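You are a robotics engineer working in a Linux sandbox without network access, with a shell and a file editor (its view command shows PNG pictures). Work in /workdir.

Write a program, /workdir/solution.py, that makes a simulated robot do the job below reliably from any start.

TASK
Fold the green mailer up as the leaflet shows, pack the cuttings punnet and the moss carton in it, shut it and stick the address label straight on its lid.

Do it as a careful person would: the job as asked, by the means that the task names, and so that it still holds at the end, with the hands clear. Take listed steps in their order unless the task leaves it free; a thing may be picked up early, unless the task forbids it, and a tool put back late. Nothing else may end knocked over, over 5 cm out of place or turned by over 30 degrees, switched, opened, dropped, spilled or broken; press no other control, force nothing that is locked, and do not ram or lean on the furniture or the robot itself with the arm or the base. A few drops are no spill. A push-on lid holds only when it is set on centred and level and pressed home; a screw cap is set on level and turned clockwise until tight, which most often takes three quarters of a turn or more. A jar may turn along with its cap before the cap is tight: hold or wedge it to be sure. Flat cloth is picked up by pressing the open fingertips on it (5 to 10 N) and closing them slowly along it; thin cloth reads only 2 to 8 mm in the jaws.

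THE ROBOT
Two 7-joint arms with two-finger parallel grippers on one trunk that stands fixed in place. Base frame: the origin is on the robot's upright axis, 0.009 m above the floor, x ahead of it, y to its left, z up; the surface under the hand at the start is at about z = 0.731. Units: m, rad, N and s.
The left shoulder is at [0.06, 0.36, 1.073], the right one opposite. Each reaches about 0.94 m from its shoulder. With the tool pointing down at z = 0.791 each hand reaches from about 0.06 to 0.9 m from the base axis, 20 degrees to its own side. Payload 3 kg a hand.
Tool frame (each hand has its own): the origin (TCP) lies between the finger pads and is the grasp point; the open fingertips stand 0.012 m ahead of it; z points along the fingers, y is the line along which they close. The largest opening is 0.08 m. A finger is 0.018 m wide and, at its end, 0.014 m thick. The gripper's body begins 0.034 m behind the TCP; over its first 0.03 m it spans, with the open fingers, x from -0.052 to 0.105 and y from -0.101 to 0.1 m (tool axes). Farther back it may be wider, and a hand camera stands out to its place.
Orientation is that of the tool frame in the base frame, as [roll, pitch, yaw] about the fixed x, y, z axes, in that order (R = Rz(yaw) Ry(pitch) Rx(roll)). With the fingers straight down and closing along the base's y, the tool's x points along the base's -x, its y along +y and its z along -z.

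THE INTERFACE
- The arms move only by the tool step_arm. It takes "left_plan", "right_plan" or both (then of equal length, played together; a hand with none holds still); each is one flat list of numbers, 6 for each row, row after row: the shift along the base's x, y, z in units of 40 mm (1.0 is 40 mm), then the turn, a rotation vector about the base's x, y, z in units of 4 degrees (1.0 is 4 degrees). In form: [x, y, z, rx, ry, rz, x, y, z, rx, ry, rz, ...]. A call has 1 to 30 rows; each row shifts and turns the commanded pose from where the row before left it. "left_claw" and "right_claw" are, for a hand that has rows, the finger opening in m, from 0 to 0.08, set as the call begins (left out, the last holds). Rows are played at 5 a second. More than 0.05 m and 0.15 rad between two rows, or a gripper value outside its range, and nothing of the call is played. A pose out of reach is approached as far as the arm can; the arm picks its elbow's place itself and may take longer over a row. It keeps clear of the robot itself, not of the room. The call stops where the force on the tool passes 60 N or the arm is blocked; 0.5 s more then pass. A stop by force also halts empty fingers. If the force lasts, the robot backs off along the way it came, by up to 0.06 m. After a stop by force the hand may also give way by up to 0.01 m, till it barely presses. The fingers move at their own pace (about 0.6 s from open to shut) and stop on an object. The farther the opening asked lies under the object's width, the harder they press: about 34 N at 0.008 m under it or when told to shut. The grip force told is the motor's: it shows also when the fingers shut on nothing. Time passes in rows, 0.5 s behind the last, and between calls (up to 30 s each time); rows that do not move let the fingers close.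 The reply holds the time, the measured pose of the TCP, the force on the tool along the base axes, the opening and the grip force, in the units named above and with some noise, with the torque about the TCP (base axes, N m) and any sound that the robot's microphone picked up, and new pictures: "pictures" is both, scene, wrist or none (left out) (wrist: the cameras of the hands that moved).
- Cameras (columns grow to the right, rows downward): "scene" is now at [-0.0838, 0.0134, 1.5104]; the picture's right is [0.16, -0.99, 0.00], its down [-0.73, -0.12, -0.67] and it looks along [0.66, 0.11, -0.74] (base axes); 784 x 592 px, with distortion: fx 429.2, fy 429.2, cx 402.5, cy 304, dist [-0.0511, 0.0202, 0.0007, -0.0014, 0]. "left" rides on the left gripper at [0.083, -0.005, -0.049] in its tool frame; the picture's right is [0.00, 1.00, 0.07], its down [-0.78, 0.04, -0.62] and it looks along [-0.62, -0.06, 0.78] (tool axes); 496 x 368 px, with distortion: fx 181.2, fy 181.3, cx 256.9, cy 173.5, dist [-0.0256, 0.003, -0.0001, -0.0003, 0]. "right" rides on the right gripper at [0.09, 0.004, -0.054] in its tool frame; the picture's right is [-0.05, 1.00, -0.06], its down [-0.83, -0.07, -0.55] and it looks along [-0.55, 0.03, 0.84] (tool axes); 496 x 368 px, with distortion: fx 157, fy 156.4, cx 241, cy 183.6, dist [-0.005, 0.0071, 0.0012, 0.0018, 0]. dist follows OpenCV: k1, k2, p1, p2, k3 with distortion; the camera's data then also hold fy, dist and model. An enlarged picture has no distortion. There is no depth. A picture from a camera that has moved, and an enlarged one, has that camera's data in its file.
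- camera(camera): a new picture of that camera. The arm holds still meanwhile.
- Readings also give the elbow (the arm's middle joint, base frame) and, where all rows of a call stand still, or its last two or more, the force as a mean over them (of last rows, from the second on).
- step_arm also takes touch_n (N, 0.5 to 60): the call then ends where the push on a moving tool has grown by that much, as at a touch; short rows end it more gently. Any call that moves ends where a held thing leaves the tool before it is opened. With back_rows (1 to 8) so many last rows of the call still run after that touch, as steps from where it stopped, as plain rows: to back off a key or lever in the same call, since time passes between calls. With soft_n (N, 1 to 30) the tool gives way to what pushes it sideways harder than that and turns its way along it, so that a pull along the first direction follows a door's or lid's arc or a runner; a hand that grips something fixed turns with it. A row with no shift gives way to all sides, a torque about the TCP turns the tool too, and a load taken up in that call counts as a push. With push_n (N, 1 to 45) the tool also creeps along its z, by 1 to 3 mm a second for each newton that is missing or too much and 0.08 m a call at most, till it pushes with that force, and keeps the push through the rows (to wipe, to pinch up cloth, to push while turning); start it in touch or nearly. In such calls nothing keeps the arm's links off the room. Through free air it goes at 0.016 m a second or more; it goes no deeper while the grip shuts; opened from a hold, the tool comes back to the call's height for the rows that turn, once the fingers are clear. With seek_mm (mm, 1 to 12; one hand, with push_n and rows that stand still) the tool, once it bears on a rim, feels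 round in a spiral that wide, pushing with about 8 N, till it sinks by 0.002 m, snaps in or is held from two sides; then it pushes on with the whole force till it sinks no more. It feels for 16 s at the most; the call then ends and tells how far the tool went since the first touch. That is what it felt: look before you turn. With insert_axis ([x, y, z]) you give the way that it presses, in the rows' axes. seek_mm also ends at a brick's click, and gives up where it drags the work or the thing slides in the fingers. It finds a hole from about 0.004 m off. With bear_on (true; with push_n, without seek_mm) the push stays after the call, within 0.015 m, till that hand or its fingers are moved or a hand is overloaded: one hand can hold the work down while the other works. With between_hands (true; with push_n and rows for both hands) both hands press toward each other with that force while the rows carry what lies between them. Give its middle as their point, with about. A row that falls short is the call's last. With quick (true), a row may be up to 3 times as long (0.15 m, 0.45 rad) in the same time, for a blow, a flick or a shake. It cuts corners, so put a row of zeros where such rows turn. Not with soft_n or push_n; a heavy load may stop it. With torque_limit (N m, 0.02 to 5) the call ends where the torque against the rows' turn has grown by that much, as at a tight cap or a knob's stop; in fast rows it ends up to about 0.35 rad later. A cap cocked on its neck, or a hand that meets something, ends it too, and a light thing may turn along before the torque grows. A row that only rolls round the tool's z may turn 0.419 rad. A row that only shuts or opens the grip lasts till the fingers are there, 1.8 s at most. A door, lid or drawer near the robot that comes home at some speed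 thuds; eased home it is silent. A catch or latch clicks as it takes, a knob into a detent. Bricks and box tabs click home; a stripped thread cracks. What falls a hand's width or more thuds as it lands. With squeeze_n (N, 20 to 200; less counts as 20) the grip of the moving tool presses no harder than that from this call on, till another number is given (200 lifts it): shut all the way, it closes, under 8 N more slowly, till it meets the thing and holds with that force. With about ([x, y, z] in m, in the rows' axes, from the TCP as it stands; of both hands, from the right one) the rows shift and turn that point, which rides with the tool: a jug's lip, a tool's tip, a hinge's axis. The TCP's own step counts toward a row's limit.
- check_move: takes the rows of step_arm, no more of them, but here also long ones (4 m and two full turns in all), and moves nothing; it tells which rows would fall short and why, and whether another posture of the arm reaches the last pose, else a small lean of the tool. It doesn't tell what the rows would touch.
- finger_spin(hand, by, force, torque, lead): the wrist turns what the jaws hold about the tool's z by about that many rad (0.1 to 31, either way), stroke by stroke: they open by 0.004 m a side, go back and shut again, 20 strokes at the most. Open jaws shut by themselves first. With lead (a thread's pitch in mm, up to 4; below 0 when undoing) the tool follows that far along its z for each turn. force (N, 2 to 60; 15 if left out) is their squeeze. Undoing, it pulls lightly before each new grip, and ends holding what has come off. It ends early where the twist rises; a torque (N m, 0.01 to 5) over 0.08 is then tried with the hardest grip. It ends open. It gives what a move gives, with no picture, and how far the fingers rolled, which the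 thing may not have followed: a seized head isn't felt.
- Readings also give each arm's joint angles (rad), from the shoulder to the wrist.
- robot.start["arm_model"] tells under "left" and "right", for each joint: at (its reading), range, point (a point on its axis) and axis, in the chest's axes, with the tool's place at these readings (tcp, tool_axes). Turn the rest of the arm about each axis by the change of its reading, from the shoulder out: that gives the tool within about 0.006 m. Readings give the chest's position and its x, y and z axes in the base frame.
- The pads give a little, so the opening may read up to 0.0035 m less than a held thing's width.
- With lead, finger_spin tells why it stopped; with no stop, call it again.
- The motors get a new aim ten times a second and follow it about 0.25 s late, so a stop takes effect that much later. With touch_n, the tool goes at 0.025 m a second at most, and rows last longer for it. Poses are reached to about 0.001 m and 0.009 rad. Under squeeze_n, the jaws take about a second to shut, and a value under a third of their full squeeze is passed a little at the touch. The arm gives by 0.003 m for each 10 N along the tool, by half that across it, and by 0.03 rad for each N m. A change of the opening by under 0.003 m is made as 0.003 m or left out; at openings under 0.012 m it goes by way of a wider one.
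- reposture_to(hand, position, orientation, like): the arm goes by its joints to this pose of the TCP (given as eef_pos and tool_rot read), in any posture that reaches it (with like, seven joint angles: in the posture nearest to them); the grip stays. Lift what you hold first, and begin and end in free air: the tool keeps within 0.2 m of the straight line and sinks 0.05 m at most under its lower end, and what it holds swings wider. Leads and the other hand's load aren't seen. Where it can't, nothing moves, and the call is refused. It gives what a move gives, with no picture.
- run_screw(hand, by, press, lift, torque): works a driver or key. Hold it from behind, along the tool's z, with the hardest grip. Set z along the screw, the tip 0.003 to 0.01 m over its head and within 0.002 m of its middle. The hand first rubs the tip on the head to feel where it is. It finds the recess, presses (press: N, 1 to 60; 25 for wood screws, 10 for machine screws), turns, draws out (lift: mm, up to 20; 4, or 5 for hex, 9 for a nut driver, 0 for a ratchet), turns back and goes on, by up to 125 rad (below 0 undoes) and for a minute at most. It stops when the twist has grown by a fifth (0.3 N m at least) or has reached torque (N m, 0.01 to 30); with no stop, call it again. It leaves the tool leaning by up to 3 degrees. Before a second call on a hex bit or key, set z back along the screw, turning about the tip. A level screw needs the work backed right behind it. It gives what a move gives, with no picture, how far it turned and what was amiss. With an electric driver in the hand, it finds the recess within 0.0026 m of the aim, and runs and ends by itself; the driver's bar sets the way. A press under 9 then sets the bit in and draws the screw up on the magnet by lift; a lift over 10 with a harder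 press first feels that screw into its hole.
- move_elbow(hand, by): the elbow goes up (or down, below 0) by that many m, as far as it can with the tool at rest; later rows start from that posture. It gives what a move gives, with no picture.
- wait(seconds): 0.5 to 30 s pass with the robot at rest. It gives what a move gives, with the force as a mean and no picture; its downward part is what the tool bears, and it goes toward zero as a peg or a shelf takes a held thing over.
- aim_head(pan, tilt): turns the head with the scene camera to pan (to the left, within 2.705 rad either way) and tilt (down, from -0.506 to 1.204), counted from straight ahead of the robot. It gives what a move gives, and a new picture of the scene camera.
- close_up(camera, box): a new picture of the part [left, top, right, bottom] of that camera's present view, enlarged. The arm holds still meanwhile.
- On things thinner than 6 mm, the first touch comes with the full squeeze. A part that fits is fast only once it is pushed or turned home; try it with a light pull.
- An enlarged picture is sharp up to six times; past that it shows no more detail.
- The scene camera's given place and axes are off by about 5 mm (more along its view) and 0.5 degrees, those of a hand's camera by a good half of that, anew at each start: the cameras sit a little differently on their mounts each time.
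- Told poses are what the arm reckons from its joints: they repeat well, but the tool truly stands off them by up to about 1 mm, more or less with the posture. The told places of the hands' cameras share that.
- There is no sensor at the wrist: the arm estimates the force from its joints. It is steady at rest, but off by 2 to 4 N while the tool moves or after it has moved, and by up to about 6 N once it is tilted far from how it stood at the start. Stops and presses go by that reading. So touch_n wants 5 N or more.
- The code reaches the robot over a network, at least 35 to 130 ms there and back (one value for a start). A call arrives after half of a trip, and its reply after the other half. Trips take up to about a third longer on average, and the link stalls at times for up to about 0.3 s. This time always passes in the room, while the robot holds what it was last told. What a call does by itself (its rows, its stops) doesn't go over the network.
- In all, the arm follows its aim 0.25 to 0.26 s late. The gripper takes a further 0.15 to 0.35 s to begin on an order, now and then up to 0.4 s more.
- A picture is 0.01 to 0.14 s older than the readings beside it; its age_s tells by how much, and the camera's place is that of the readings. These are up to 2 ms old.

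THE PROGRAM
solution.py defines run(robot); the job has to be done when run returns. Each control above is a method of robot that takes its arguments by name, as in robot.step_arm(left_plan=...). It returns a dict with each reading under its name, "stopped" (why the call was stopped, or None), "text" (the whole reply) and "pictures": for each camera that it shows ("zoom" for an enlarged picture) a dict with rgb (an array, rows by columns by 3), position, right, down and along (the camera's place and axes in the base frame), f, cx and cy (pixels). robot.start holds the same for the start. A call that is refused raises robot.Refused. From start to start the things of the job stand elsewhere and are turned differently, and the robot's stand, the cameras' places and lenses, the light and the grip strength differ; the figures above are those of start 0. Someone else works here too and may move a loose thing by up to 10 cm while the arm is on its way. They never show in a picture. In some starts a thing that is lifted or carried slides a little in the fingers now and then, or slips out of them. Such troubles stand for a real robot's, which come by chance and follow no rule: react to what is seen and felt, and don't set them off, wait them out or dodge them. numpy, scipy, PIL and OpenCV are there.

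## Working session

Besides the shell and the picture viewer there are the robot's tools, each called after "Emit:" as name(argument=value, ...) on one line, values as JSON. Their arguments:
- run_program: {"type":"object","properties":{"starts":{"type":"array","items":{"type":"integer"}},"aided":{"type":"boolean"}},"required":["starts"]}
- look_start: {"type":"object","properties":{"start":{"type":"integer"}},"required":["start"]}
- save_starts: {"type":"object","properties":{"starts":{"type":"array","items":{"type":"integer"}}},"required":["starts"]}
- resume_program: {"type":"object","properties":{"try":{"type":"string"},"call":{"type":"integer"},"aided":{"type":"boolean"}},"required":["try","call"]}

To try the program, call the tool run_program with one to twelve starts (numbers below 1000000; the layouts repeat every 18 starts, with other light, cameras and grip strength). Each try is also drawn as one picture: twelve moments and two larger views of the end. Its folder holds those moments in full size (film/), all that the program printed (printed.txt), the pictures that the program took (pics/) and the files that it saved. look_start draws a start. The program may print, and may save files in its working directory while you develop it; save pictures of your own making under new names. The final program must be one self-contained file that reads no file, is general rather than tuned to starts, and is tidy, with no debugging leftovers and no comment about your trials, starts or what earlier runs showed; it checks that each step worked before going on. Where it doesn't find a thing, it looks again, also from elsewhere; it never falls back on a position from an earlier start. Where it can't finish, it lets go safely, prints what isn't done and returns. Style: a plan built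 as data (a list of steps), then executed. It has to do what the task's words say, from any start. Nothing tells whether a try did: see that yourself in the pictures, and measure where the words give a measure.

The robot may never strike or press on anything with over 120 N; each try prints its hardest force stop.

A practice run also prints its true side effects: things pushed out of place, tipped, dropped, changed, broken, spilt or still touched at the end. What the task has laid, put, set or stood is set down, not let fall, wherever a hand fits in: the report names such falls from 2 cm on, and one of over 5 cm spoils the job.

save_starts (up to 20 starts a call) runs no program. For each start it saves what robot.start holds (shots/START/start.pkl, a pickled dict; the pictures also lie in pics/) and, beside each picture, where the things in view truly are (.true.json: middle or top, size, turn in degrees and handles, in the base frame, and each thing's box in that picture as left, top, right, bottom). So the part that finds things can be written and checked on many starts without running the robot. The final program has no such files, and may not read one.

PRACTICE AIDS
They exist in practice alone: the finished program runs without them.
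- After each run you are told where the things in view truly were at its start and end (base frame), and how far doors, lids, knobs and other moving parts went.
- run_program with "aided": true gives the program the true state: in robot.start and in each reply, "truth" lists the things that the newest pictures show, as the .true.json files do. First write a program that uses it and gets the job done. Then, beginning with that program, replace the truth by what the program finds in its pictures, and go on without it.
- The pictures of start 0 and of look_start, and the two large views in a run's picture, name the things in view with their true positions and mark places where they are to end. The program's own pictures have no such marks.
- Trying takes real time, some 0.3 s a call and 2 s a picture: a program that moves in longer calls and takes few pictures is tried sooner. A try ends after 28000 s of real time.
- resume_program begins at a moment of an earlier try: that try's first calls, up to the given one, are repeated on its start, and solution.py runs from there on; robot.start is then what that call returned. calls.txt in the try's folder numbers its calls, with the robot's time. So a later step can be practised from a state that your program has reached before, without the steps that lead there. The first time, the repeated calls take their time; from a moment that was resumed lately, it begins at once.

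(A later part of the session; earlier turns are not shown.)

```bash
cd /workdir; wc -l src/*.py; cat runs/047_start14/log.txt | tail -80
```

```text
  209 src/a_motion.py
  313 src/b_vision.py
   74 src/c_bench.py
  308 src/d_job.py
  178 src/dev.py
  535 src/e_steps.py
   67 src/f_plan.py
    0 src/x_test.py
 1684 total
5 7s   find mailer 001_scene 0.91 [ -7. -17.] 0
14 27s   calib 0.92 (array([ 0.2, -0. ,  0.7]), 0.3)
15 27s   find feeder 005_scene 0.68 [-2. -2.] 0
16 27s   find punnet 006_scene 0.85 [-2. -0.] 1
17 27s   find carton 007_scene 0.81 [2. 0.] 1
18 27s STEP 1 choose where to work | before: 3 3
18 27s STEP 2 make room at the punnet | before: 0 0
21 37s   find punnet 009_right 0.84 [-2. -2.] 0
30 47s   find punnet 010_right 0.85 [-2. -1.] 0
30 47s STEP 3 make room at the carton | before: 2 9
33 51s   find carton 011_right 0.81 [-2.  1.] 0
42 62s   find carton 012_right 0.81 [-3.  0.] 0
45 63s   find carton 013_right 0.82 [-2.  1.] 0
54 73s   find carton 014_right 0.81 [-3. -0.] 0
54 73s STEP 4 bring the mailer to the edge | before: 2 10
60 81s   look 015 0.87 d=-0.2,-0.3,-0.4 
69 93s   look 018 0.83 d=0.1,0.5,0.3 
73 96s   look 021 0.87 d=0.7,0.4,0.4 
82 105s   look 024 0.85 d=-0.2,-0.3,-0.1 
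82 105s STEP 5 tune the cameras | before: 19 4
100 132s   calib 0.92 (array([ 0.4, -0.3,  0.7]), 0.1)
100 132s STEP 6 crease the front and back walls | before: 4 4
110 143s   look 034 0.79 d=-0.1,-0.1,-0.1 
118 158s   look 037 0.70 d=-1.0,-0.3,0.4 fw=29 
125 165s   look 040 0.74 d=-0.5,-0.7,0.6 
141 197s   look 043 0.84 d=-0.6,-0.1,0.0 fw=36 bw=20 
141 197s STEP 7 raise the back wall | before: 31 23
146 200s   look 046 0.84 d=-0.6,-0.4,0.1 
157 233s   look 049 0.78 d=-0.5,0.1,-0.3 bw=86 lbe=-7(0) rbe=-7(0) 
157 233s STEP 8 raise the front wall | before: 22 24
168 247s   look 052 0.75 d=0.7,-0.1,-0.3 lbe=-7(0) rbe=-7(0) 
179 274s   look 055 0.76 d=-0.1,-0.8,0.6 fw=84 bw=76 lbe=-7(0) rbe=0? 
179 274s STEP 9 fold the right ears in | before: 34 13
184 279s   look 058 0.77 d=0.2,-0.6,0.6 lbe=-7(0) 
205 329s   look 061 0.78 d=-0.2,-0.7,-0.3 fw=70? bw=68? lbe=-7(0) rfe=90 rbe=92 
205 329s STEP 10 fold the left ears in | before: 30 4
216 350s   look 064 0.80 d=-0.4,-0.4,0.6 lbe=0? 
237 401s   look 067 0.76 d=0.6,0.3,-0.3 lfe=93 lbe=88 
237 401s STEP 11 set the back wall upright | before: 7 26
242 414s STEP 12 roll the right wall in | before: 3 26
250 427s   look 070 0.84 d=-0.1,0.0,-0.4 bw=85? 
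257 434s   look 073 0.78 d=0.7,-1.2,-0.1 fw=90 
267 456s   > stopped in row 2 (right hand): the held thing left the tool; the comma
274 467s   > heard: click
280 476s STEP 13 roll the left wall in | before: 10 18
289 489s   look 076 0.84 d=-0.2,-0.2,-0.2 row=90 rwt=91 riw=88 
296 496s   look 079 0.78 d=-0.5,0.3,0.1 fw=90(97) 
312 526s   > heard: click
318 534s STEP 14 fold the left wing | before: 23 6
323 539s   look 082 0.74 d=-1.4,0.5,0.1 fw=90(99) bw=89 low=90 lwt=92 liw=87 
336 568s   look 085 0.72 d=0.4,0.6,0.3 llw=99 
336 568s STEP 15 fold the right wing | before: 7 4
345 580s   look 088 0.73 d=0.2,-1.4,-0.2 
355 595s   look 091 0.75 d=2.4,-2.2,-0.2 tilt1 
368 624s   look 094 0.75 d=1.1,-0.5,-0.5 rlw=98 
368 624s STEP 16 draw the box near | before: 25 5
376 638s   look 097 0.76 d=0.0,-0.3,-0.5 
379 649s STEP 17 fold the tuck flap | before: 5 4
386 656s   look 100 0.77 d=-0.1,-0.2,0.4 
396 668s   look 103 0.78 d=0.9,-1.2,0.6 tilt1 
409 697s   look 106 0.72 d=1.7,-1.5,0.6 l=-53 tf=67 
409 697s STEP 18 pack the punnet | before: 27 4
412 702s   find punnet 109_right 0.85 [-1.  1.] 1
424 724s   rode 110_right [0.65 0.95] (array([ 0.,  8., 13.]), 0) (array([218., -15.,   8.]), 0)
427 728s   find punnet 112_right 0.78 [ 0. -0.] 1
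432 731s   look 113 0.80 d=1.2,-1.5,0.2 
432 731s STEP 19 pack the carton | before: 24 24
435 734s   find carton 116_right 0.71 [-1. -0.] 1
441 746s   > heard: thud
441 746s   > stopped in row 6 (right hand): the held thing left the tool; the comma
442 748s !! Could not pack the carton: stopped in row 6 (right hand): the held thing left the tool; the commanded pose is now the measured one
459 778s   look 117 0.82 d=-0.8,-0.8,0.1 
467 790s   find carton 120_right 0.75 [-1. -1.] 0
470 793s   find carton 121_right 0.75 [-0.  0.] 0
472 796s !! Could not pack the carton: the fingers came down on something
489 825s   look 122 0.80 d=-0.9,-1.1,0.6 
497 838s   find carton 125_right 0.74 [-1. -0.] 0
499 842s !! Could not pack the carton: the fingers came down on something
509 864s !! Not done: pack the carton, shut the lid, set the box clear, stick the label on, press the label down.
509 864s END
```

```bash
cd /workdir; cat src/a_motion.py
```

```text
"""Fold the mailer, pack the punnet and the carton in it, shut it and label it.

Lengths are in mm and angles in degrees; the robot's own units appear only where it is called.
The mailer's frame has its origin under the middle of the base, x to the right and y toward the lid.
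A hand's pose is the middle of its fingertips' ends, with the tool's axes.
"""
import heapq
import itertools
import re
from collections import namedtuple

import cv2
import numpy as np
from scipy import ndimage
from scipy.optimize import least_squares
from scipy.spatial.transform import Rotation

HANDS = ('left', 'right')
SIDE = {'left': -1, 'right': 1}
OTHER = {'left': 'right', 'right': 'left'}
ROLL_MIDDLE, ROLL_RANGE = {'left': 125, 'right': -100}, 120
TIP_AHEAD = 12.0
FAST, STEADY, SLOW = 220, 60, 15


class Trouble(Exception):
    """A step did not have the effect that it should have."""


# ---------------------------------------------------------------- geometry

def vec(*values):
    return np.array(values, float)


def unit(v):
    return np.asarray(v, float) / np.linalg.norm(v)


def heading(angle):
    return vec(np.cos(np.radians(angle)), np.sin(np.radians(angle)))


def azimuth(v):
    return np.degrees(np.arctan2(v[1], v[0]))


def wrapped(angle, middle=0, period=360):
    return (angle - middle + period / 2) % period + middle - period / 2


def turn(axis, angle):
    return Rotation.from_euler(axis, angle, degrees=True).as_matrix()


def spin(vector):
    return cv2.Rodrigues(np.radians(vec(*vector)))[0]


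def spin_of(matrix):
    return Rotation.from_matrix(matrix).as_rotvec(degrees=True)


def sweep(first, last, step=6):
    return np.linspace(first, last, int(abs(last - first) / step) + 2)


def tool(camera, lean_x=0, lean_y=0):
    """Axes of a tool that points down, its camera at this azimuth and its wrist leaning toward +x and +y."""
    return turn('x', -lean_y) @ turn('y', lean_x) @ turn('z', camera) @ np.diag([1.0, -1.0, -1.0])


def upright(hand, axes):
    """The same tool with its lean taken out, as far as the wrist can roll."""
    camera = azimuth(Rotation.align_vectors([[0, 0, -1]], [axes[:, 2]])[0].apply(axes[:, 0].copy()))
    return tool(ROLL_MIDDLE[hand] + np.clip(wrapped(camera - ROLL_MIDDLE[hand], -40 * SIDE[hand]), -ROLL_RANGE, ROLL_RANGE))


def shifted(pose, by):
    return pose[0] + by, pose[1]


def raised(pose, by):
    return shifted(pose, vec(0, 0, by))


def backed(pose, by):
    return shifted(pose, -by * pose[1][:, 2])


class Frame:
    """A level frame."""

    def __init__(self, origin, yaw):
        self.origin, self.yaw = np.array(origin, float), float(yaw)
        self.axes = turn('z', self.yaw)

    def world(self, points):
        return self.origin + np.asarray(points, float) @ self.axes.T

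    def local(self, points):
        return (np.asarray(points, float) - self.origin) @ self.axes

    def pose(self, x, y, z, axes):
        return self.world([x, y, z]), self.axes @ axes

    def moved(self, x=0, y=0, z=0, yaw=0):
        return Frame(self.world([x, y, z]), self.yaw + yaw)


# ---------------------------------------------------------------- the arms

class Arms:
    """Moves the hands through poses and keeps track of where they are aimed."""

    def __init__(self, robot, readings):
        self.robot, self.readings = robot, readings
        self.heard = ''
        self.resync()

    def resync(self):
        self.aim = {hand: self.pose(hand) for hand in HANDS}

    def pose(self, hand):
        axes = Rotation.from_euler('xyz', self.readings[hand + '_tool_rot']).as_matrix()
        return 1000 * vec(*self.readings[hand + '_eef_pos']) + TIP_AHEAD * axes[:, 2], axes

    def force(self, hand):
        return vec(*self.readings[hand + '_force'])

    def opening(self, hand):
        return 1000 * self.readings[hand + '_opening']

    def wait(self, seconds):
        self.readings = self.robot.wait(seconds=seconds)

    def rows(self, paths, speed):
        """Cuts the hands' paths into rows, so that they pass their poses together."""
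        poses = {hand: [self.aim[hand]] for hand in paths}
        for i in range(max(map(len, paths.values()))):
            legs = {}
            for hand, path in paths.items():
                (place, axes), goal = poses[hand][-1], path[min(i, len(path) - 1)]
                legs[hand] = place, axes, goal[0] - place, spin_of(goal[1] @ axes.T)
            count = max(max(np.linalg.norm(shift) / (speed / 5), np.linalg.norm(twist) / 8, 0.1)
                        for _, _, shift, twist in legs.values())
            for part in np.linspace(0, 1, int(np.ceil(count - 1e-6)) + 1)[1:]:
                for hand, (place, axes, shift, twist) in legs.items():
                    poses[hand].append((place + part * shift, spin(part * twist) @ axes))
        return poses

    def move(self, paths, speed=FAST, jaws=None, carrying=False, **options):
        """Plays the paths. Tells whether a touch ended them; any stop also ends the other hand's press."""
        while any(paths.values()):
            poses = self.rows(paths, speed)
            call = {hand + '_claw': opening / 1000 for hand, opening in (jaws or {}).items()}
            for hand in paths:
                part = [backed(pose, TIP_AHEAD) for pose in poses[hand][:31]]
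                call[hand + '_plan'] = [float(value) for a, b in zip(part, part[1:])
                                        for value in (*(b[0] - a[0]) / 40, *spin_of(b[1] @ a[1].T) / 4)]
            self.readings = self.robot.step_arm(**call, **options)
            self.aim.update({hand: poses[hand][:31][-1] for hand in paths})
            stop, text, played = self.readings['stopped'], self.readings['text'], 31
            self.heard += text + '\n'
            if stop:
                self.resync()
                if 'left the tool' in stop and not carrying:
                    row = re.search(r'row (\d+)', stop)
                    played = int(row.group(1)) if row else len(part) - 1
                elif 'touch_n' in options and 'limit' not in stop and 'left the tool' not in stop:
                    return True
                else:
                    raise Trouble(stop)
            short = [hand for hand in paths if hand + ' hand out of reach' in text]
            if short:
                self.aim.update({hand: self.pose(hand) for hand in short})
                raise Trouble('a pose is out of reach for the %s hand' % short[0])
            paths = {hand: poses[hand][played:] for hand in paths}
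        return False

    def go(self, hand, *path, speed=FAST, jaws=None, **options):
        return self.move({hand: path}, speed, None if jaws is None else {hand: jaws}, **options)

    def grip(self, hand, opening, **options):
        self.go(hand, *[self.aim[hand]] * 4, jaws=opening, **options)
        return self.opening(hand)

    def flight(self, hand, goal):
        """A straight path between upright poses on which the wrist rolls the way round that its joint allows."""
        ends = [np.r_[place, wrapped(azimuth(axes[:, 0]), ROLL_MIDDLE[hand])] for place, axes in (self.aim[hand], goal)]
        change = ends[1] - ends[0]
        count = int(max(np.linalg.norm(change[:3]) / 43, abs(change[3]) / 7.9)) + 2
        return [(end[:3], tool(end[3])) for end in np.linspace(*ends, count)[1:]]

    def untwist(self, hand):
        """Brings the elbow back over the line from the shoulder to the hand, if it has wandered off."""
        joints = vec(*self.readings[hand + '_joint angles'])
        if abs(joints[2]) > 0.7 or abs(joints[4]) > 0.7:
            like = [joints[0] + joints[2], 0.2, 0, joints[3], 0, 0.7, joints[6] + joints[4]]
            place, axes = backed(self.aim[hand], TIP_AHEAD)
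            self.readings = self.robot.reposture_to(hand=hand, position=(place / 1000).tolist(), like=like,
                                                    orientation=Rotation.from_matrix(axes).as_euler('xyz').tolist())
            self.aim[hand] = self.pose(hand)

    def touch_down(self, hand, depth):
        """Lowers the hand till it touches something, and gives its pose there."""
        if not self.go(hand, raised(self.aim[hand], -depth), speed=10, touch_n=6):
            raise Trouble('the %s hand felt nothing under it' % hand)
        return self.pose(hand)
```

```bash
cd /workdir; cat src/c_bench.py src/d_job.py
```

```text
# ---------------------------------------------------------------- room on the table

def rim(*outlines):
    return np.vstack([along(outline, 12)[0] for outline in outlines])


def gap(a, b):
    return np.linalg.norm((a.origin - b.origin)[:2])


# Seen from above: the body of an upright hand, and how far the folding reaches low down and at the feeder's height.
HAND_BODY = rim(oblong(-23, 23, -102, 102), oblong(-52, 105, -15, 15))
LOW_REACH = [oblong(-275, 272, -100, 60), oblong(-145, 145, -130, 285)]
HIGH_REACH = rim(oblong(0, 245, -141, 141), oblong(0, 286, -60, 60), oblong(0, 355, -80, -5), oblong(-135, 135, 0, 275))


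class Bench:
    """A map of the table, in the frame of its front left corner, with all that is not bare top or a thing of the job."""

    FIRST, GRAIN = vec(-300, -300), 3

    def __init__(self, eyes, picture, frame, things):
        self.frame = frame
        points = self.FIRST + self.GRAIN * grid(np.arange(520), np.arange(320))
        view = cv2.GaussianBlur(eyes.top_view(picture, frame, points), (0, 0), 1)
        ground, eye = eyes.ground(picture, frame.world([600, 200, 0])), frame.local(picture.place)
        odd = (bareness(view, ground) < 0.4) | (view[..., 1] < 0.55 * ground[1])
        self.clutter = (odd & (points > (15, 10)).all(axis=2)).astype(np.uint8)
        self.clutter[(points < 200).all(axis=2)] = 0
        known = np.zeros_like(self.clutter)
        for name, place in things.items():
            for outline, _ in LOOKS[name].shapes:
                foot = frame.local(place.world(level(outline)))
                top = eye + (foot - eye) * eye[2] / (eye[2] - LOOKS[name].height)
                paint(known, cv2.convexHull(self.cells(frame, np.vstack([foot, top])[:, :2]))[:, 0], 1)
        self.clutter[ndimage.distance_transform_edt(known == 0) < 22 / self.GRAIN] = 0
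        self.clutter = cv2.morphologyEx(self.clutter, cv2.MORPH_OPEN, np.ones((4, 4)))

    def cells(self, frame, points):
        return ((self.frame.local(frame.world(level(points)))[:, :2] - self.FIRST) / self.GRAIN).astype(np.float32)

    def inset(self, frame, points):
        """How far each of these points lies within the table's front and left edges."""
        return self.frame.local(frame.world(level(points)))[:, :2].min(axis=1)

    def clearance(self, shapes):
        """A function that tells how far points of a frame are from the clutter and from these (frame, outline) shapes."""
        mask = self.clutter.copy()
        for frame, outline in shapes:
            paint(mask, self.cells(frame, outline), 1)
        distance = self.GRAIN * (ndimage.distance_transform_edt(mask == 0) - ndimage.distance_transform_edt(mask))
        return lambda frame, points: sample(distance, self.cells(frame, points)[None]).min()


def route(start, toll, remaining, step, twist):
    """The cheapest chain of frames from this one to one where nothing remains; toll tells what passing a frame costs."""
    queue, seen = [(0, 0, [(0, 0, 0)])], {(0, 0, 0)}

    def frame(cell):
        return start.moved(step * cell[0], step * cell[1], 0, twist * cell[2])

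    while len(seen) < 40000:
        _, cost, chain = heapq.heappop(queue)
        if remaining(frame(chain[-1])) <= 0:
            return [frame(cell) for cell in chain]
        for move in itertools.product((-1, 0, 1), repeat=3):
            cell = tuple(a + b for a, b in zip(chain[-1], move))
            if cell not in seen:
                seen.add(cell)
                total = cost + step * np.linalg.norm(move) * (1 + toll(frame(cell)))
                heapq.heappush(queue, (total + remaining(frame(cell)), total, chain + [cell]))
    raise Trouble('there is no room on the table')


# ---------------------------------------------------------------- the state of the job

FINGER = 13.3
FRONT = -90
LONG_CREASES = ('front wall', 'back wall', 'lid', 'tuck flap')
LEFT_SHOULDER, RIGHT_SHOULDER = Frame([60, 360, 1073], 0), Frame([60, -360, 1073], 0)
WITHIN_REACH = Frame([560, 0, 735], 0), (340, 640)


def outward(hand):
    """The azimuth of the mailer's end on this hand's side."""
    return 90 - 90 * SIDE[hand]


class Job:
    """What is known of the table, of the things on it, of the mailer's creases and of how a hand holds the mailer."""

    def __init__(self, robot):
        self.robot, self.arms, self.eyes = robot, Arms(robot, robot.start), Eyes(robot)
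        self.box = self.bench = self.station = self.packing = self.hold = None
        self.angles = dict.fromkeys(list(PANELS)[1:], 0.0)
        self.places = {}

    def shapes(self, *names):
        return [(self.places[name], outline) for name in names for outline, _ in LOOKS[name].shapes]

    def stretch(self, hand):
        """How much this hand has to lean toward its shoulder to reach the mailer, from 0 to 1."""
        return np.interp(gap(self.box, RIGHT_SHOULDER), [660, 760], [0, 1]) if hand == 'right' else 0

    def park(self, hand, camera=None, jaws=None):
        """Takes the hand up and out to its own side of the mailer, upright, and rolls it there for what it does next."""
        arms, box = self.arms, self.box
        x, y, z = box.local(arms.aim[hand][0])
        out = box.world([SIDE[hand] * max(SIDE[hand] * x, 250), y, max(z, 150)]), upright(hand, arms.aim[hand][1])
        arms.go(hand, raised(arms.aim[hand], max(0, 110 - z)), out)
        goal = box.pose(SIDE[hand] * 250, 0, 150, tool(outward(hand) if camera is None else camera))
        arms.go(hand, *arms.flight(hand, goal), jaws=jaws)
        arms.untwist(hand)

    def stand_aside(self, *hands):
        """Lifts the hands out of each other's way and out of the scene camera's view of the table."""
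        for hand in hands:
            place, axes = self.arms.aim[hand]
            self.arms.go(hand, (vec(*place[:2], max(place[2], 1000)), upright(hand, axes)))
            self.arms.go(hand, *self.arms.flight(hand, (vec(500, -SIDE[hand] * 440, 1110), tool(180))), jaws=80)
            self.arms.untwist(hand)

    def let_go(self, hand):
        """Opens the fingers if they may be on the card, and draws them back."""
        arms = self.arms
        if 1 < arms.opening(hand) and (arms.opening(hand) < 20 or arms.readings[hand + '_grasp_force'] > 5):
            arms.grip(hand, min(arms.opening(hand) + 25, 80))
        clear = raised(arms.pose(hand), 5)
        arms.go(hand, clear, backed(clear, 42), speed=STEADY)

    def take_hold(self, how=None, hand=None):
        """Has this hand hold the mailer in this way, or no hand at all."""
        if self.hold and self.hold != (how, hand):
            holder, self.hold = self.hold[1], None
            self.let_go(holder)
        if how and not self.hold:
            how(self, hand)
            self.hold = how, hand

    def views(self, area):
        """Pictures of the area: from the head as it stands, from the head turned to it, and from a hand above it."""
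        yield self.eyes.take('scene')
        x, y, z = area.origin - self.eyes.take('scene').place
        self.robot.aim_head(pan=float(np.arctan2(y, x)), tilt=float(min(np.arctan2(-z, np.hypot(x, y)), 1.2)))
        yield self.eyes.take('scene')
        hand = 'left' if area.origin[1] >= 0 else 'right'
        self.stand_aside(*HANDS)
        self.arms.go(hand, *self.arms.flight(hand, (area.origin + [-60, 0, 330], tool(180))))
        picture = self.eyes.take(hand)
        self.stand_aside(hand)
        yield picture

    def search(self, name, area, extent):
        for picture in self.views(area):
            place = self.eyes.find(picture, name, area, extent)
            if place:
                return place
        raise Trouble('the %s is nowhere to be seen' % name)

    def search_table(self, name):
        self.places[name] = self.search(name, self.bench.frame.moved(600, 180), (400, 175))

    def look(self, worked=None, states=({},)):
        """Measures the mailer's place and creases.

        worked gives the range in which to seek each crease that was just bent, and states the ways in which
        several creases may stand together.
        """
        eyes, pictures = self.eyes, [self.eyes.take(camera) for camera in CAMERAS]
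        box, angles = self.box, dict(self.angles)
        for stride in (0, 20):
            for step in (stride, stride / 2, stride / 4) if stride else ():
                for moves in (grid(*[np.arange(-6, 7) * step] * 2).reshape(-1, 2), np.outer(np.arange(-6, 7), [0, 0, 0, step / 3])):
                    box = max((box.moved(*move) for move in moves), key=lambda frame: eyes.cover(pictures, frame, angles))
            angles = max(({**angles, **state} for state in states), key=lambda bends: eyes.cover(pictures, box, bends))
            for crease, ends in 2 * list((worked or {}).items()):
                angles = max(({**angles, crease: angle} for angle in sweep(*ends, 3)),
                             key=lambda bends: eyes.cover(pictures, box, bends) + eyes.cut(pictures, box, bends, crease))
            leeway = {'frame': (6, 6, 0.01, 3), **{crease: 1.5 + abs(angle) / 30 for crease, angle in angles.items()}}
            frame, fitted, agreement = eyes.fit(pictures, box, angles, leeway)
            if agreement > 0.4:
                self.box, self.angles = frame, {**angles, **{crease: fitted[crease] for crease in LONG_CREASES}}
                return
        raise Trouble('the mailer does not look as it should')

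    def check(self, crease, least, most=180):
        if not least <= self.angles[crease] <= most:
            raise Trouble('the %s stands at %.0f degrees' % (crease, self.angles[crease]))


# ---------------------------------------------------------------- getting ready

ITEMS = ('punnet', 'carton')
BLANK = rim(*[panel[3] for panel in PANELS.values()])
OPEN_BOX = [oblong(-92, 92, -56, 56), oblong(-82, 82, 0, 175)]
OPEN_FINGERS = rim(oblong(-11, 11, -54, 54))


def survey(job):
    """Finds the mailer, feels the table's height through it, and maps the table with what stands on it."""
    arms, eyes = job.arms, job.eyes
    job.stand_aside(*HANDS)
    box = job.search('mailer', *WITHIN_REACH)
    pictures = [eyes.take('scene')]
    box, _, _ = eyes.fit(pictures, box, job.angles, {'frame': (20, 20, 5, 3)})
    for camera in (215, 35):
        arms.go('left', *arms.flight('left', (box.world([0, 30, 170]), tool(camera))))
        pictures.append(eyes.take('left'))
    box, _, _ = eyes.fit(pictures, box, job.angles, {'frame': (20, 20, 15, 3)})
    arms.go('left', (box.world([0, 30, 18]), tool(camera)), jaws=40)
    box = Frame([*box.origin[:2], arms.touch_down('left', 35)[0][2] - CARD], box.yaw)
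    job.stand_aside('left')
    job.box, _, agreement = eyes.fit(pictures, box, job.angles, {'frame': (10, 10, 0.01, 2)}, calibrate=True)
    if agreement < 0.5:
        raise Trouble('the pictures of the flat mailer do not agree')
    table = eyes.table(pictures[0], job.box.world([0, 40, 0]))
    job.places = {name: job.search(name, table.moved(650, 180), (350, 175)) for name in ('feeder', *ITEMS)}
    job.bench = Bench(eyes, eyes.take('scene'), table, {'mailer': job.box, **job.places})


def choose_places(job):
    """Picks where to fold, with the front wall over the table's edge, and where to pack, within the right hand's reach."""
    bench = job.bench
    high, low = bench.clearance(job.shapes('feeder')), bench.clearance(job.shapes('feeder', *ITEMS))
    presses, low_reach, open_box = oblong(-162, 162, -42, 42), rim(*LOW_REACH), rim(*OPEN_BOX)

    def merit(frame):
        overhang = 114.5 - bench.inset(frame, [(62, 0)])[0]
        cramp = min(gap(frame.moved(x, -45), LEFT_SHOULDER) for x in (-70, -160, -250))
        stretch = gap(frame.moved(80, -20), RIGHT_SHOULDER)
        musts = high(frame, HIGH_REACH) - 12, bench.inset(frame, presses).min() - 16, overhang - 24, 775 - stretch
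        return (10 * np.minimum(musts, 0).sum() + 2 * min(cramp, 320) + 0.4 * min(low(frame, low_reach), 8)
                - 0.3 * max(stretch, 590) - abs(frame.yaw - bench.frame.yaw) - 0.5 * abs(overhang - 38))

    job.station = job.packing = max((bench.frame.moved(x, y, 0, yaw) for x in range(165, 340, 5)
                                     for y in range(64, 104, 4) for yaw in range(-10, 6, 2)), key=merit)
    while gap(job.packing, RIGHT_SHOULDER) > 690:
        further = job.packing.moved(5)
        if high(further, open_box) < 15 or bench.inset(further, OPEN_BOX[0]).min() < -15:
            break
        job.packing = further


def best_grip(room, place, rolls, offsets):
    """Where on a thing (x, y, z, yaw in its frame) the right hand has most room for its body; the first roll is preferred."""
    def merit(grip):
        hand = place.moved(*grip)
        strain = abs(hand.yaw - ROLL_MIDDLE['right'])
        return (min(room(hand, HAND_BODY), 16) - abs(grip[0]) / 5 - abs(wrapped(grip[3] - rolls[0], 0, 180)) / 10
                - strain / 100 - 10 * max(0, strain - ROLL_RANGE))

    return max(((x, 0, 0, wrapped(place.yaw + roll + flip, ROLL_MIDDLE['right']) - place.yaw)
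                for x in offsets for roll in rolls for flip in (0, 180)), key=merit)


def grasp_frame(room, place):
    return place.moved(*best_grip(room, place, [0], range(-20, 21, 5)))


def hover(job, name, over):
    """Brings the right hand above the thing till its camera shows the thing there; over gives the hand's frame."""
    arms = job.arms
    for _ in range(5):
        expected = job.places[name]
        above = over(expected).pose(0, 0, 100, tool(0))
        arms.go('right', raised(arms.aim['right'], max(0, above[0][2] - arms.aim['right'][0][2])), jaws=76)
        arms.go('right', *arms.flight('right', above))
        found = job.eyes.find(job.eyes.take('right'), name, expected, (120, 120))
        if found is None:
            job.stand_aside('right')
            job.search_table(name)
        else:
            job.places[name] = Frame(found.origin, wrapped(found.yaw, expected.yaw, 180))
            if gap(found, expected) < 15:
                return job.places[name]
    raise Trouble('the %s is not where it was seen' % name)


def slide(job, hand, frames, height, press, jaws):
    """Presses the open fingertips on a flat thing of this height and takes it along the table through these frames."""
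    arms, room = job.arms, job.bench.clearance(job.shapes('feeder'))

    def touching(frame):
        """Close by the feeder, the hand leans away from it."""
        lean = np.interp(room(frame, HAND_BODY), [-8, 4], [-18, 0]) * np.sign(frame.local(job.places['feeder'].origin)[0])
        return frame.pose(0, 0, height + 9 * abs(heading(lean)[1]), tool(0, lean))

    poses = [touching(frame) for frame in frames]
    arms.go(hand, *arms.flight(hand, frames[0].pose(0, 0, 120, tool(0))), raised(poses[0], 40), raised(poses[0], 8), jaws=jaws)
    depth = poses[0][0][2] - arms.touch_down(hand, 20)[0][2] + press
    arms.go(hand, raised(poses[0], -depth), speed=SLOW)
    arms.go(hand, *[raised(pose, -depth) for pose in poses], speed=STEADY)
    arms.go(hand, raised(poses[-1], 40), speed=STEADY)
    arms.go(hand, frames[-1].pose(0, 0, 130, tool(0)))


def make_room(job, name):
    """Slides the thing to the nearest place that is out of the folding's way and open to the hand."""
    bench, outline = job.bench, rim(LOOKS[name].shapes[0][0])
    others, box = job.shapes('feeder', *(set(ITEMS) - {name})), [(job.packing, part) for part in OPEN_BOX]
    high_now, high_later = bench.clearance(job.shapes('feeder')), bench.clearance(job.shapes('feeder') + box)
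    low_now = bench.clearance(others + [(job.box, panel[3]) for panel in PANELS.values()])
    low_later, beside = bench.clearance(others + box + [(job.station, part) for part in LOW_REACH]), bench.clearance(others)

    def room(place):
        grasp = grasp_frame(high_later, place)
        return min(high_later(grasp, HAND_BODY) - 6, beside(grasp, OPEN_FINGERS), low_later(place, outline),
                   bench.inset(place, outline).min() + 10)

    def pressing(place):
        return best_grip(high_now, place, [90, 0], [0])

    def toll(place, grip):
        hand = place.moved(*grip)
        tight = min(low_now(place, outline), high_now(hand, HAND_BODY), bench.inset(place, outline).min() + 10)
        return max(0, 10 - tight) + max(0, abs(hand.yaw - ROLL_MIDDLE['right']) - ROLL_RANGE)

    for _ in range(4):
        if room(job.places[name]) >= 0:
            return
        start = hover(job, name, lambda place: place.moved(*pressing(place)))
        grip = pressing(start)
        places = route(start, lambda place: toll(place, grip), lambda place: 10 - room(place), 10, 5)
        jaws = 56 if abs(heading(grip[3])[1]) > 0.5 else 14
        slide(job, 'right', [place.moved(*grip) for place in places], LOOKS[name].height, 3, jaws)
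        job.places[name] = places[-1]
        hover(job, name, lambda place: place.moved(*pressing(place)))
    raise Trouble('the %s does not slide out of the way' % name)


def bring_to_edge(job):
    """Turns and slides the flat mailer to the folding place, stroke by stroke, pressing on one of its outer walls."""
    arms, bench, station = job.arms, job.bench, job.station
    high, low = bench.clearance(job.shapes('feeder')), bench.clearance(job.shapes('feeder', *ITEMS))

    def off(frame):
        return np.hypot(gap(frame, station), 2.5 * wrapped(frame.yaw - station.yaw))

    def toll(frame, grip):
        hand = frame.moved(*grip)
        tight = min(low(frame, BLANK), high(hand, HAND_BODY) - 5, bench.inset(hand, OPEN_FINGERS).min())
        return max(0, 15 - tight) + max(0, -30 - bench.inset(frame, BLANK).min()) / 50

    job.stand_aside('right')
    for _ in range(8):
        box, by = job.box, wrapped(station.yaw - job.box.yaw)
        if off(box) < 6:
            return
        x = min((-120, 120), key=lambda wall: abs(bench.frame.local(box.world([wall, 0, 0]))[1] - 160) + wall / 20)
        grip = x, 0, 0, wrapped(box.yaw, ROLL_MIDDLE['left'] - np.clip(by / 2, -30, 30), 180) - box.yaw
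        arms.go('left', *arms.flight('left', box.moved(*grip).pose(0, 0, 130, tool(0))))
        job.look()
        if gap(job.box, box) > 8:
            continue
        places = route(box, lambda frame: toll(frame, grip), lambda frame: 1.3 * (off(frame) - 18), 15, 6)
        hands = [place.moved(*grip) for place in (*places, Frame(station.origin, wrapped(station.yaw, places[-1].yaw)))]
        hands = list(itertools.takewhile(lambda hand: abs(hand.yaw - ROLL_MIDDLE['left']) <= ROLL_RANGE, hands))
        slide(job, 'left', hands, CARD, 6, 72)
        job.box = hands[-1].moved(yaw=-grip[3]).moved(-x)
        job.look()
    raise Trouble('the flat mailer does not follow the fingers')


def tune_cameras(job):
    """Measures how the cameras sit, from views of the flat mailer at the folding place."""
    arms, eyes, pictures = job.arms, job.eyes, []
    for camera in (35, 125, 215):
        arms.go('left', *arms.flight('left', (job.box.world([0, 30, 150]), tool(camera))), jaws=80)
        pictures.append(eyes.take('left'))
    job.stand_aside('left')
    pictures.append(eyes.take('scene'))
    for hand, camera in (('left', None), ('right', FRONT), ('right', None)):
        job.park(hand, camera)
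        pictures.append(eyes.take(hand))
    errors = dict(eyes.errors)
    box, _, agreement = eyes.fit(pictures, job.box, job.angles, {'frame': (10, 10, 0.01, 2)}, calibrate=True)
    if agreement < 0.6:
        eyes.errors = errors
        raise Trouble('the pictures of the flat mailer do not agree')
    job.box = box
```

```bash
cd /workdir; sed -n 1,290p src/e_steps.py
```

```text
# ---------------------------------------------------------------- holding the mailer

def sideways(hand, lean=78):
    """Axes of a hand that points at the mailer's end almost level, its camera on top."""
    return tool(outward(hand) + 180, lean_x=SIDE[hand] * lean)


def hold_panel(job, hand, y):
    """Presses a flat panel onto the table with a hand that leans back, out of the other one's way."""
    touching = job.box.pose(SIDE[hand] * 34, y, CARD + 5.5, tool(FRONT, lean_y=38))
    job.arms.go(hand, raised(touching, 40))
    job.arms.go(hand, raised(touching, 6), speed=STEADY)
    job.arms.go(hand, raised(touching, -8), speed=SLOW)


def hold_base(job, hand):
    job.park(hand, FRONT, jaws=64)
    hold_panel(job, hand, 15)


def hold_back_wall(job, hand):
    hold_panel(job, hand, 78)


def hold_flap(job, hand):
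    """Presses the flat side flap on this hand's side onto the table."""
    job.park(hand, jaws=70)
    touching = job.box.pose(SIDE[hand] * 166, 0, CARD + 3.6, tool(outward(hand), lean_x=SIDE[hand] * 24))
    job.arms.go(hand, raised(touching, 100), raised(touching, 60))
    job.arms.go(hand, raised(touching, 6), speed=STEADY)
    job.arms.go(hand, raised(touching, -10), speed=SLOW)


def hold_front(job, hand):
    """Takes the front wall between the fingers, which sets it upright and the mailer square to the hand."""
    arms, side = job.arms, SIDE[hand]
    job.park(OTHER[hand], FRONT)
    job.park(hand, jaws=44)
    job.look()
    pose = job.box.pose(side * 42, -HALF_DEPTH, 47, tool(outward(hand), side * 42))
    wide = shifted(pose, job.box.axes @ [0, -8, 0])
    arms.go(hand, raised(backed(wide, 40), 50), backed(wide, 40))
    arms.go(hand, wide, speed=STEADY)
    arms.go(hand, pose, speed=SLOW, jaws=16)
    if not 1 < arms.grip(hand, 0) < 6:
        raise Trouble('the front wall is not between the fingers')


def shove(job, hand, distance):
    """Pushes the box along by its side wall with both fingertips, which also sets it square to the hand."""
    def at(x, z):
        return job.box.pose(SIDE[hand] * x, -8, z, sideways(hand))

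    job.arms.go(hand, at(113, 89), at(113, 59), jaws=54)
    job.box = job.box.moved(-SIDE[hand] * distance)
    job.arms.go(hand, at(91.5, 59), speed=STEADY / 2)
    job.arms.go(hand, at(97, 59), at(97, 81), speed=STEADY)


def hold_end(job, hand):
    """Pushes the finished side wall to a known place, then presses on its narrow top, clear of the lid's way."""
    job.park(OTHER[hand])
    job.park(hand, FRONT - SIDE[hand] * 30)
    job.look({'lid': (-70, 90), 'tuck flap': (0, 100)})
    shove(job, hand, 5)
    touching = job.box.pose(SIDE[hand] * 83, -8, 75, sideways(hand))
    job.arms.go(hand, raised(touching, 6), speed=STEADY)
    job.arms.go(hand, raised(touching, -8), speed=SLOW)


# ---------------------------------------------------------------- folding

LID_HINGE = vec(52.5, 64.5)
SETTLING = 10
WAY = {'front wall': -1, 'back wall': 1}
UNLATCHED = [(0, 0, 0), (25, 0, 0), (50, 0, 0), (50, 56, 37)]


def pusher(job, hand, x, corner, way, below, lean, aside):
    """Pose of a shut hand whose side lies against a card's edge (y, z) from the front (-1) or from behind (+1)."""
    camera, half = (0, FINGER) if hand == 'right' else (FRONT, 9)
    if hand == 'right':
        aside = max(aside, 20 * job.stretch(hand))
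    out, z = half * heading(-lean) - below * heading(90 - lean)
    return job.box.pose(x, corner[0] + way * out, corner[1] + z, tool(camera, aside, way * lean))


def wall_point(way, angle, reach):
    """The point (y, z) on the outer face of the front (-1) or back (+1) wall that lies this far from its hinge."""
    return (vec(HALF_DEPTH, CARD / 2) + reach * heading(angle) + CARD / 2 * heading(angle - 90)) * [way, 1]


def scoop(job, hand, wall, angle):
    """Lifts the overhanging front edge with the side of the fingers, so that the mailer bends at this wall's crease."""
    arms, hinge = job.arms, vec(-WAY[wall] * HALF_DEPTH, 0)
    edge = wall_point(1, job.angles['front wall'], WALL) - hinge
    first = azimuth(edge)

    def at(bend, overlap):
        corner = ((np.linalg.norm(edge) - overlap) * heading(bend) + hinge) * [-1, 1]
        return pusher(job, hand, 67, corner, -1, 15, 15 + corner[1] / 20, 8 if wall == 'back wall' else 0)

    arms.go(hand, raised(at(first, -14), 110), at(first, -14))
    arms.go(hand, *[at(bend, 5) for bend in sweep(first, angle)], speed=STEADY)
    arms.wait(4)
    arms.go(hand, *[at(bend, 5) for bend in sweep(angle, first + 20, 10)], at(first + 15, -20), speed=2 * STEADY)
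    arms.go(hand, raised(arms.aim[hand], 50))


def crease_walls(job, hand):
    """Gives the front and the back wall a first bend, so that a finger can get under them."""
    walls = dict.fromkeys(WAY, (0, 55))
    job.park(hand, jaws=0)
    job.look(walls)
    if job.angles['front wall'] < 25:
        scoop(job, hand, 'front wall', 75)
        job.look(walls)
        job.check('front wall', 25)
    if job.angles['back wall'] < 15:
        job.take_hold(hold_back_wall, OTHER[hand])
        job.look(walls)
        scoop(job, hand, 'back wall', 77)
    job.take_hold()
    job.park(OTHER[hand], FRONT, jaws=0)
    job.take_hold(hold_flap, hand)
    job.look(walls)
    job.check('back wall', 15)


def raise_wall(job, hand, wall):
    """Folds the creased wall well over and holds it there, so that it springs back to nearly upright."""
    arms, way = job.arms, WAY[wall]
    length, x, leans, aside = (WALL + LID + TUCK, -20, (0, 15), -20) if way > 0 else (WALL, 45, (15, 0), 0)

    def at(angle, reach, below):
        lean = np.interp(angle, [45, 100], leans)
        if angle > 90 - lean:
            reach, below = reach - below, 0
        return pusher(job, hand, x, wall_point(way, angle, reach), way, below, lean, np.interp(angle, [45, 100], [0, aside]))

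    job.park(hand, FRONT if way > 0 else None, jaws=0)
    job.look({wall: (0, 100)})
    job.check(wall, 15)
    rest = job.angles[wall]
    beside = at(min(rest, 50), length + 14, 15)
    arms.go(hand, raised(beside, 90), beside)
    arms.go(hand, *[at(a, length - np.interp(a, [min(rest, 50), 70], [4, 1]), 15) for a in sweep(min(rest, 50), 126)],
            at(126, 52, 0), speed=2 * STEADY)
    arms.go(hand, at(132, 52, 0), at(140, 52, 0), at(150, 52, 0), speed=SLOW)
    arms.wait(SETTLING)
    arms.go(hand, at(126, 52, 0), *[at(a, length, 15) for a in sweep(122, 66, 10)], speed=2 * STEADY)
    arms.go(hand, raised(arms.aim[hand], 60))
    job.park(hand)
    job.look({wall: (20, 100)})
    job.check(wall, 68)


def fold_ears(job, hand):
    """Takes each ear at this end round, low down so that its wall stays up, then holds both in till they settle."""
    arms, side, ears = job.arms, SIDE[hand], (hand + ' front ear', hand + ' back ear')

    def at(x, y):
        lean = np.interp(x, [86, 119], [55, 44])
        return job.box.pose(side * x, y, np.interp(x, [86, 119, 130, 146], [23, 13, 13, 18]), sideways(hand, lean))

    def take_round(way, offset):
        """The finger's side that pushes the ear lies so far inward of the fingertips' middle."""
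        arc = (128, 38), (119, 25), (110, 17), (102, 14)
        arms.go(hand, *[at(x, way * (y + offset)) for x, y in arc], speed=STEADY / 2)
        arms.wait(5)
        arms.go(hand, at(146, way * 20), speed=2 * STEADY)

    job.park(hand, FRONT - side * 30, jaws=80)
    job.look()
    arms.go(hand, raised(at(150, 30), 70), at(146, 40))
    arms.go(hand, at(128, 40), speed=STEADY)
    arms.grip(hand, 26)
    take_round(1, -13)
    arms.go(hand, *[at(146, -82)] * 3, jaws=0)
    arms.go(hand, at(130, -82), speed=STEADY)
    take_round(-1, FINGER)
    arms.go(hand, *[at(146, 0)] * 4, jaws=80)
    arms.go(hand, at(116, 0), speed=STEADY)
    arms.grip(hand, 52)
    arms.go(hand, at(86, 0), at(61, 0), speed=STEADY / 2)
    arms.wait(SETTLING)
    arms.go(hand, at(86, 0), at(100, 0), speed=STEADY / 2)
    arms.go(hand, at(146, 0), raised(at(150, 0), 70))
    job.look(dict.fromkeys(ears, (0, 110)))
    for ear in ears:
        job.check(ear, 70)


def right_back_wall(job, hand):
    """Nudges the back wall forward, since a crease stays where it was last pushed to."""
    arms = job.arms

    def at(angle):
        return pusher(job, hand, -20, wall_point(1, angle, WALL + LID + TUCK), 1, 20, 0, 0)

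    job.park(hand, FRONT, jaws=0)
    arms.go(hand, raised(arms.aim[hand], 110), raised(at(58), 90), at(58))
    arms.go(hand, *map(at, sweep(58, 94)), *map(at, sweep(94, 76)), speed=2 * STEADY)
    arms.go(hand, raised(at(76), 60))
    job.angles['back wall'] = 86


def roll_side(job, hand):
    """Raises the side wall at this end and rolls its inner half over the ears till its tab clicks into the base."""
    arms, side, holder = job.arms, SIDE[hand], OTHER[hand]
    creases = [hand + ' ' + crease for crease in ('outer wall', 'wall top', 'inner wall')]
    job.look({'front wall': (85, 95)}, [dict(zip(creases, bends)) for bends in UNLATCHED])

    def at(corner, lean, offset, skew=0):
        """The pose in which the point of the fingertips that lies so far inward of their middle is at (x, z)."""
        x, z = corner + offset * heading(-lean)
        return job.box.pose(side * x, -20 - skew / 2, z, tool(FRONT - side * skew, side * lean, -12 * job.stretch(hand)))

    def lifting(angle, overlap):
        lean = np.interp(angle, [0, 30], [10, 20])
        edge = vec(HALF_LENGTH, 0) + (SIDE_FLAP - overlap) * heading(angle)
        corner = edge - np.interp(angle, [0, 90], [14, 20]) * heading(90 - lean)
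        return at(np.maximum(corner, [0, 6.5]), lean, FINGER, np.interp(angle, [40, 80], [15, 0]))

    def propping(angle, jaws):
        return at(vec(HALF_LENGTH + 2, 0) + (70 - angle / 5) * heading(angle), 52 - angle / 4, -jaws / 2)

    def rolling(angle, rock=0):
        hinge = vec(HALF_LENGTH, WALL + CARD / 2) + 7 * heading(90 + angle / 2)
        corner = hinge + np.interp(angle, [120, 160], [37, 33]) * heading(90 + angle) + CARD / 2 * heading(angle)
        lean = np.interp(angle, [100, 160], [20, 0]) + rock
        jaws = (HALF_LENGTH + CARD / 2 - corner[0]) / heading(lean)[0] if angle > 90 else 47
        return at(corner, lean, jaws / 2 + np.interp(angle, [20, 70], [FINGER, 0])), jaws

    if job.angles[creases[1]] < 15:
        # Tilting the mailer a little lifts the flat flap's end enough for a finger to get under it.
        pivot, tilt = job.box.world([-side * HALF_LENGTH, 0, 0]), spin(job.box.axes @ [0, -side * 4.5, 0])
        flat = arms.aim[holder]
        arms.go(holder, (pivot + tilt @ (flat[0] - pivot), tilt @ flat[1]), speed=SLOW)
        arms.go(hand, raised(lifting(9, -14), 60), jaws=0)
        arms.go(hand, lifting(9, -14), speed=STEADY)
        arms.go(hand, *[lifting(a, 4) for a in sweep(9, 30)], speed=STEADY)
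        arms.move({hand: [lifting(a, 4) for a in sweep(33, 100)], holder: [flat]}, STEADY)
        arms.go(hand, rolling(10)[0], jaws=47)
        arms.go(hand, *[rolling(a)[0] for a in sweep(10, 94)], speed=STEADY / 2)
    else:
        arms.go(hand, raised(propping(38, 70), 100), propping(38, 70), speed=2 * STEADY, jaws=70)
        arms.go(hand, *[propping(a, 70) for a in sweep(38, 90)], speed=STEADY)
        for jaws in (62, 54, 47):
            arms.go(hand, *[propping(90, jaws)] * 2, jaws=jaws)
    arms.go(hand, rolling(100)[0], speed=STEADY / 2)
    arms.heard = ''
    for angle in (120, 135, 150):
        pose, jaws = rolling(angle)
        arms.go(hand, pose, pose, speed=STEADY, jaws=jaws)
    arms.go(hand, *[rolling(165)[0]] * 4, jaws=0)
    pose, _ = rolling(180)
    for _ in range(5):
        # Rocking the grip lifts the tab over the floor; in a light grip the fingers' roots then press it into its slot.
        arms.go(hand, *[rolling(180, rock)[0] for rock in (0, 0, 4, 8, 4, 0)], jaws=0)
        if arms.opening(hand) < 11:
            arms.grip(hand, 7)
            arms.go(hand, raised(pose, -10), raised(pose, -10), speed=SLOW)
        if 'click' in arms.heard:
            break
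    arms.grip(hand, 30)
    arms.go(hand, raised(pose, 55), speed=2 * STEADY)
    arms.grip(hand, 0)
    arms.go(hand, raised(pose, 42), speed=STEADY)
    arms.go(hand, raised(pose, 27), speed=SLOW)
    arms.go(hand, raised(pose, 70))
    if 'click' not in arms.heard:
        raise Trouble('the tab did not click')
    job.angles.update(dict.fromkeys(creases, 90))


def fold_wing(job, hand):
    """Pushes the wing round with one finger and squeezes it against the lid till its crease settles."""
    arms, side, wing = job.arms, SIDE[hand], hand + ' lid wing'

    def at(angle):
        reach = 44 if angle <= 90 else 44 - FINGER
        x, y = vec(WING_HINGE, LID_HINGE[0] + 2) + reach * heading(-angle) + CARD / 2 * heading(90 - angle)
        jaws = 52 if angle < 120 else LID_HINGE[0] + 2 + CARD / 2 - y
        axes = sideways(hand, np.interp(angle, [45, 120], [68, 78]))
        return job.box.pose(side * (x + 2), y + jaws / 2 + (FINGER if angle <= 90 else 0), 100, axes), jaws

    job.park(hand, FRONT - side * 30, jaws=52)
```

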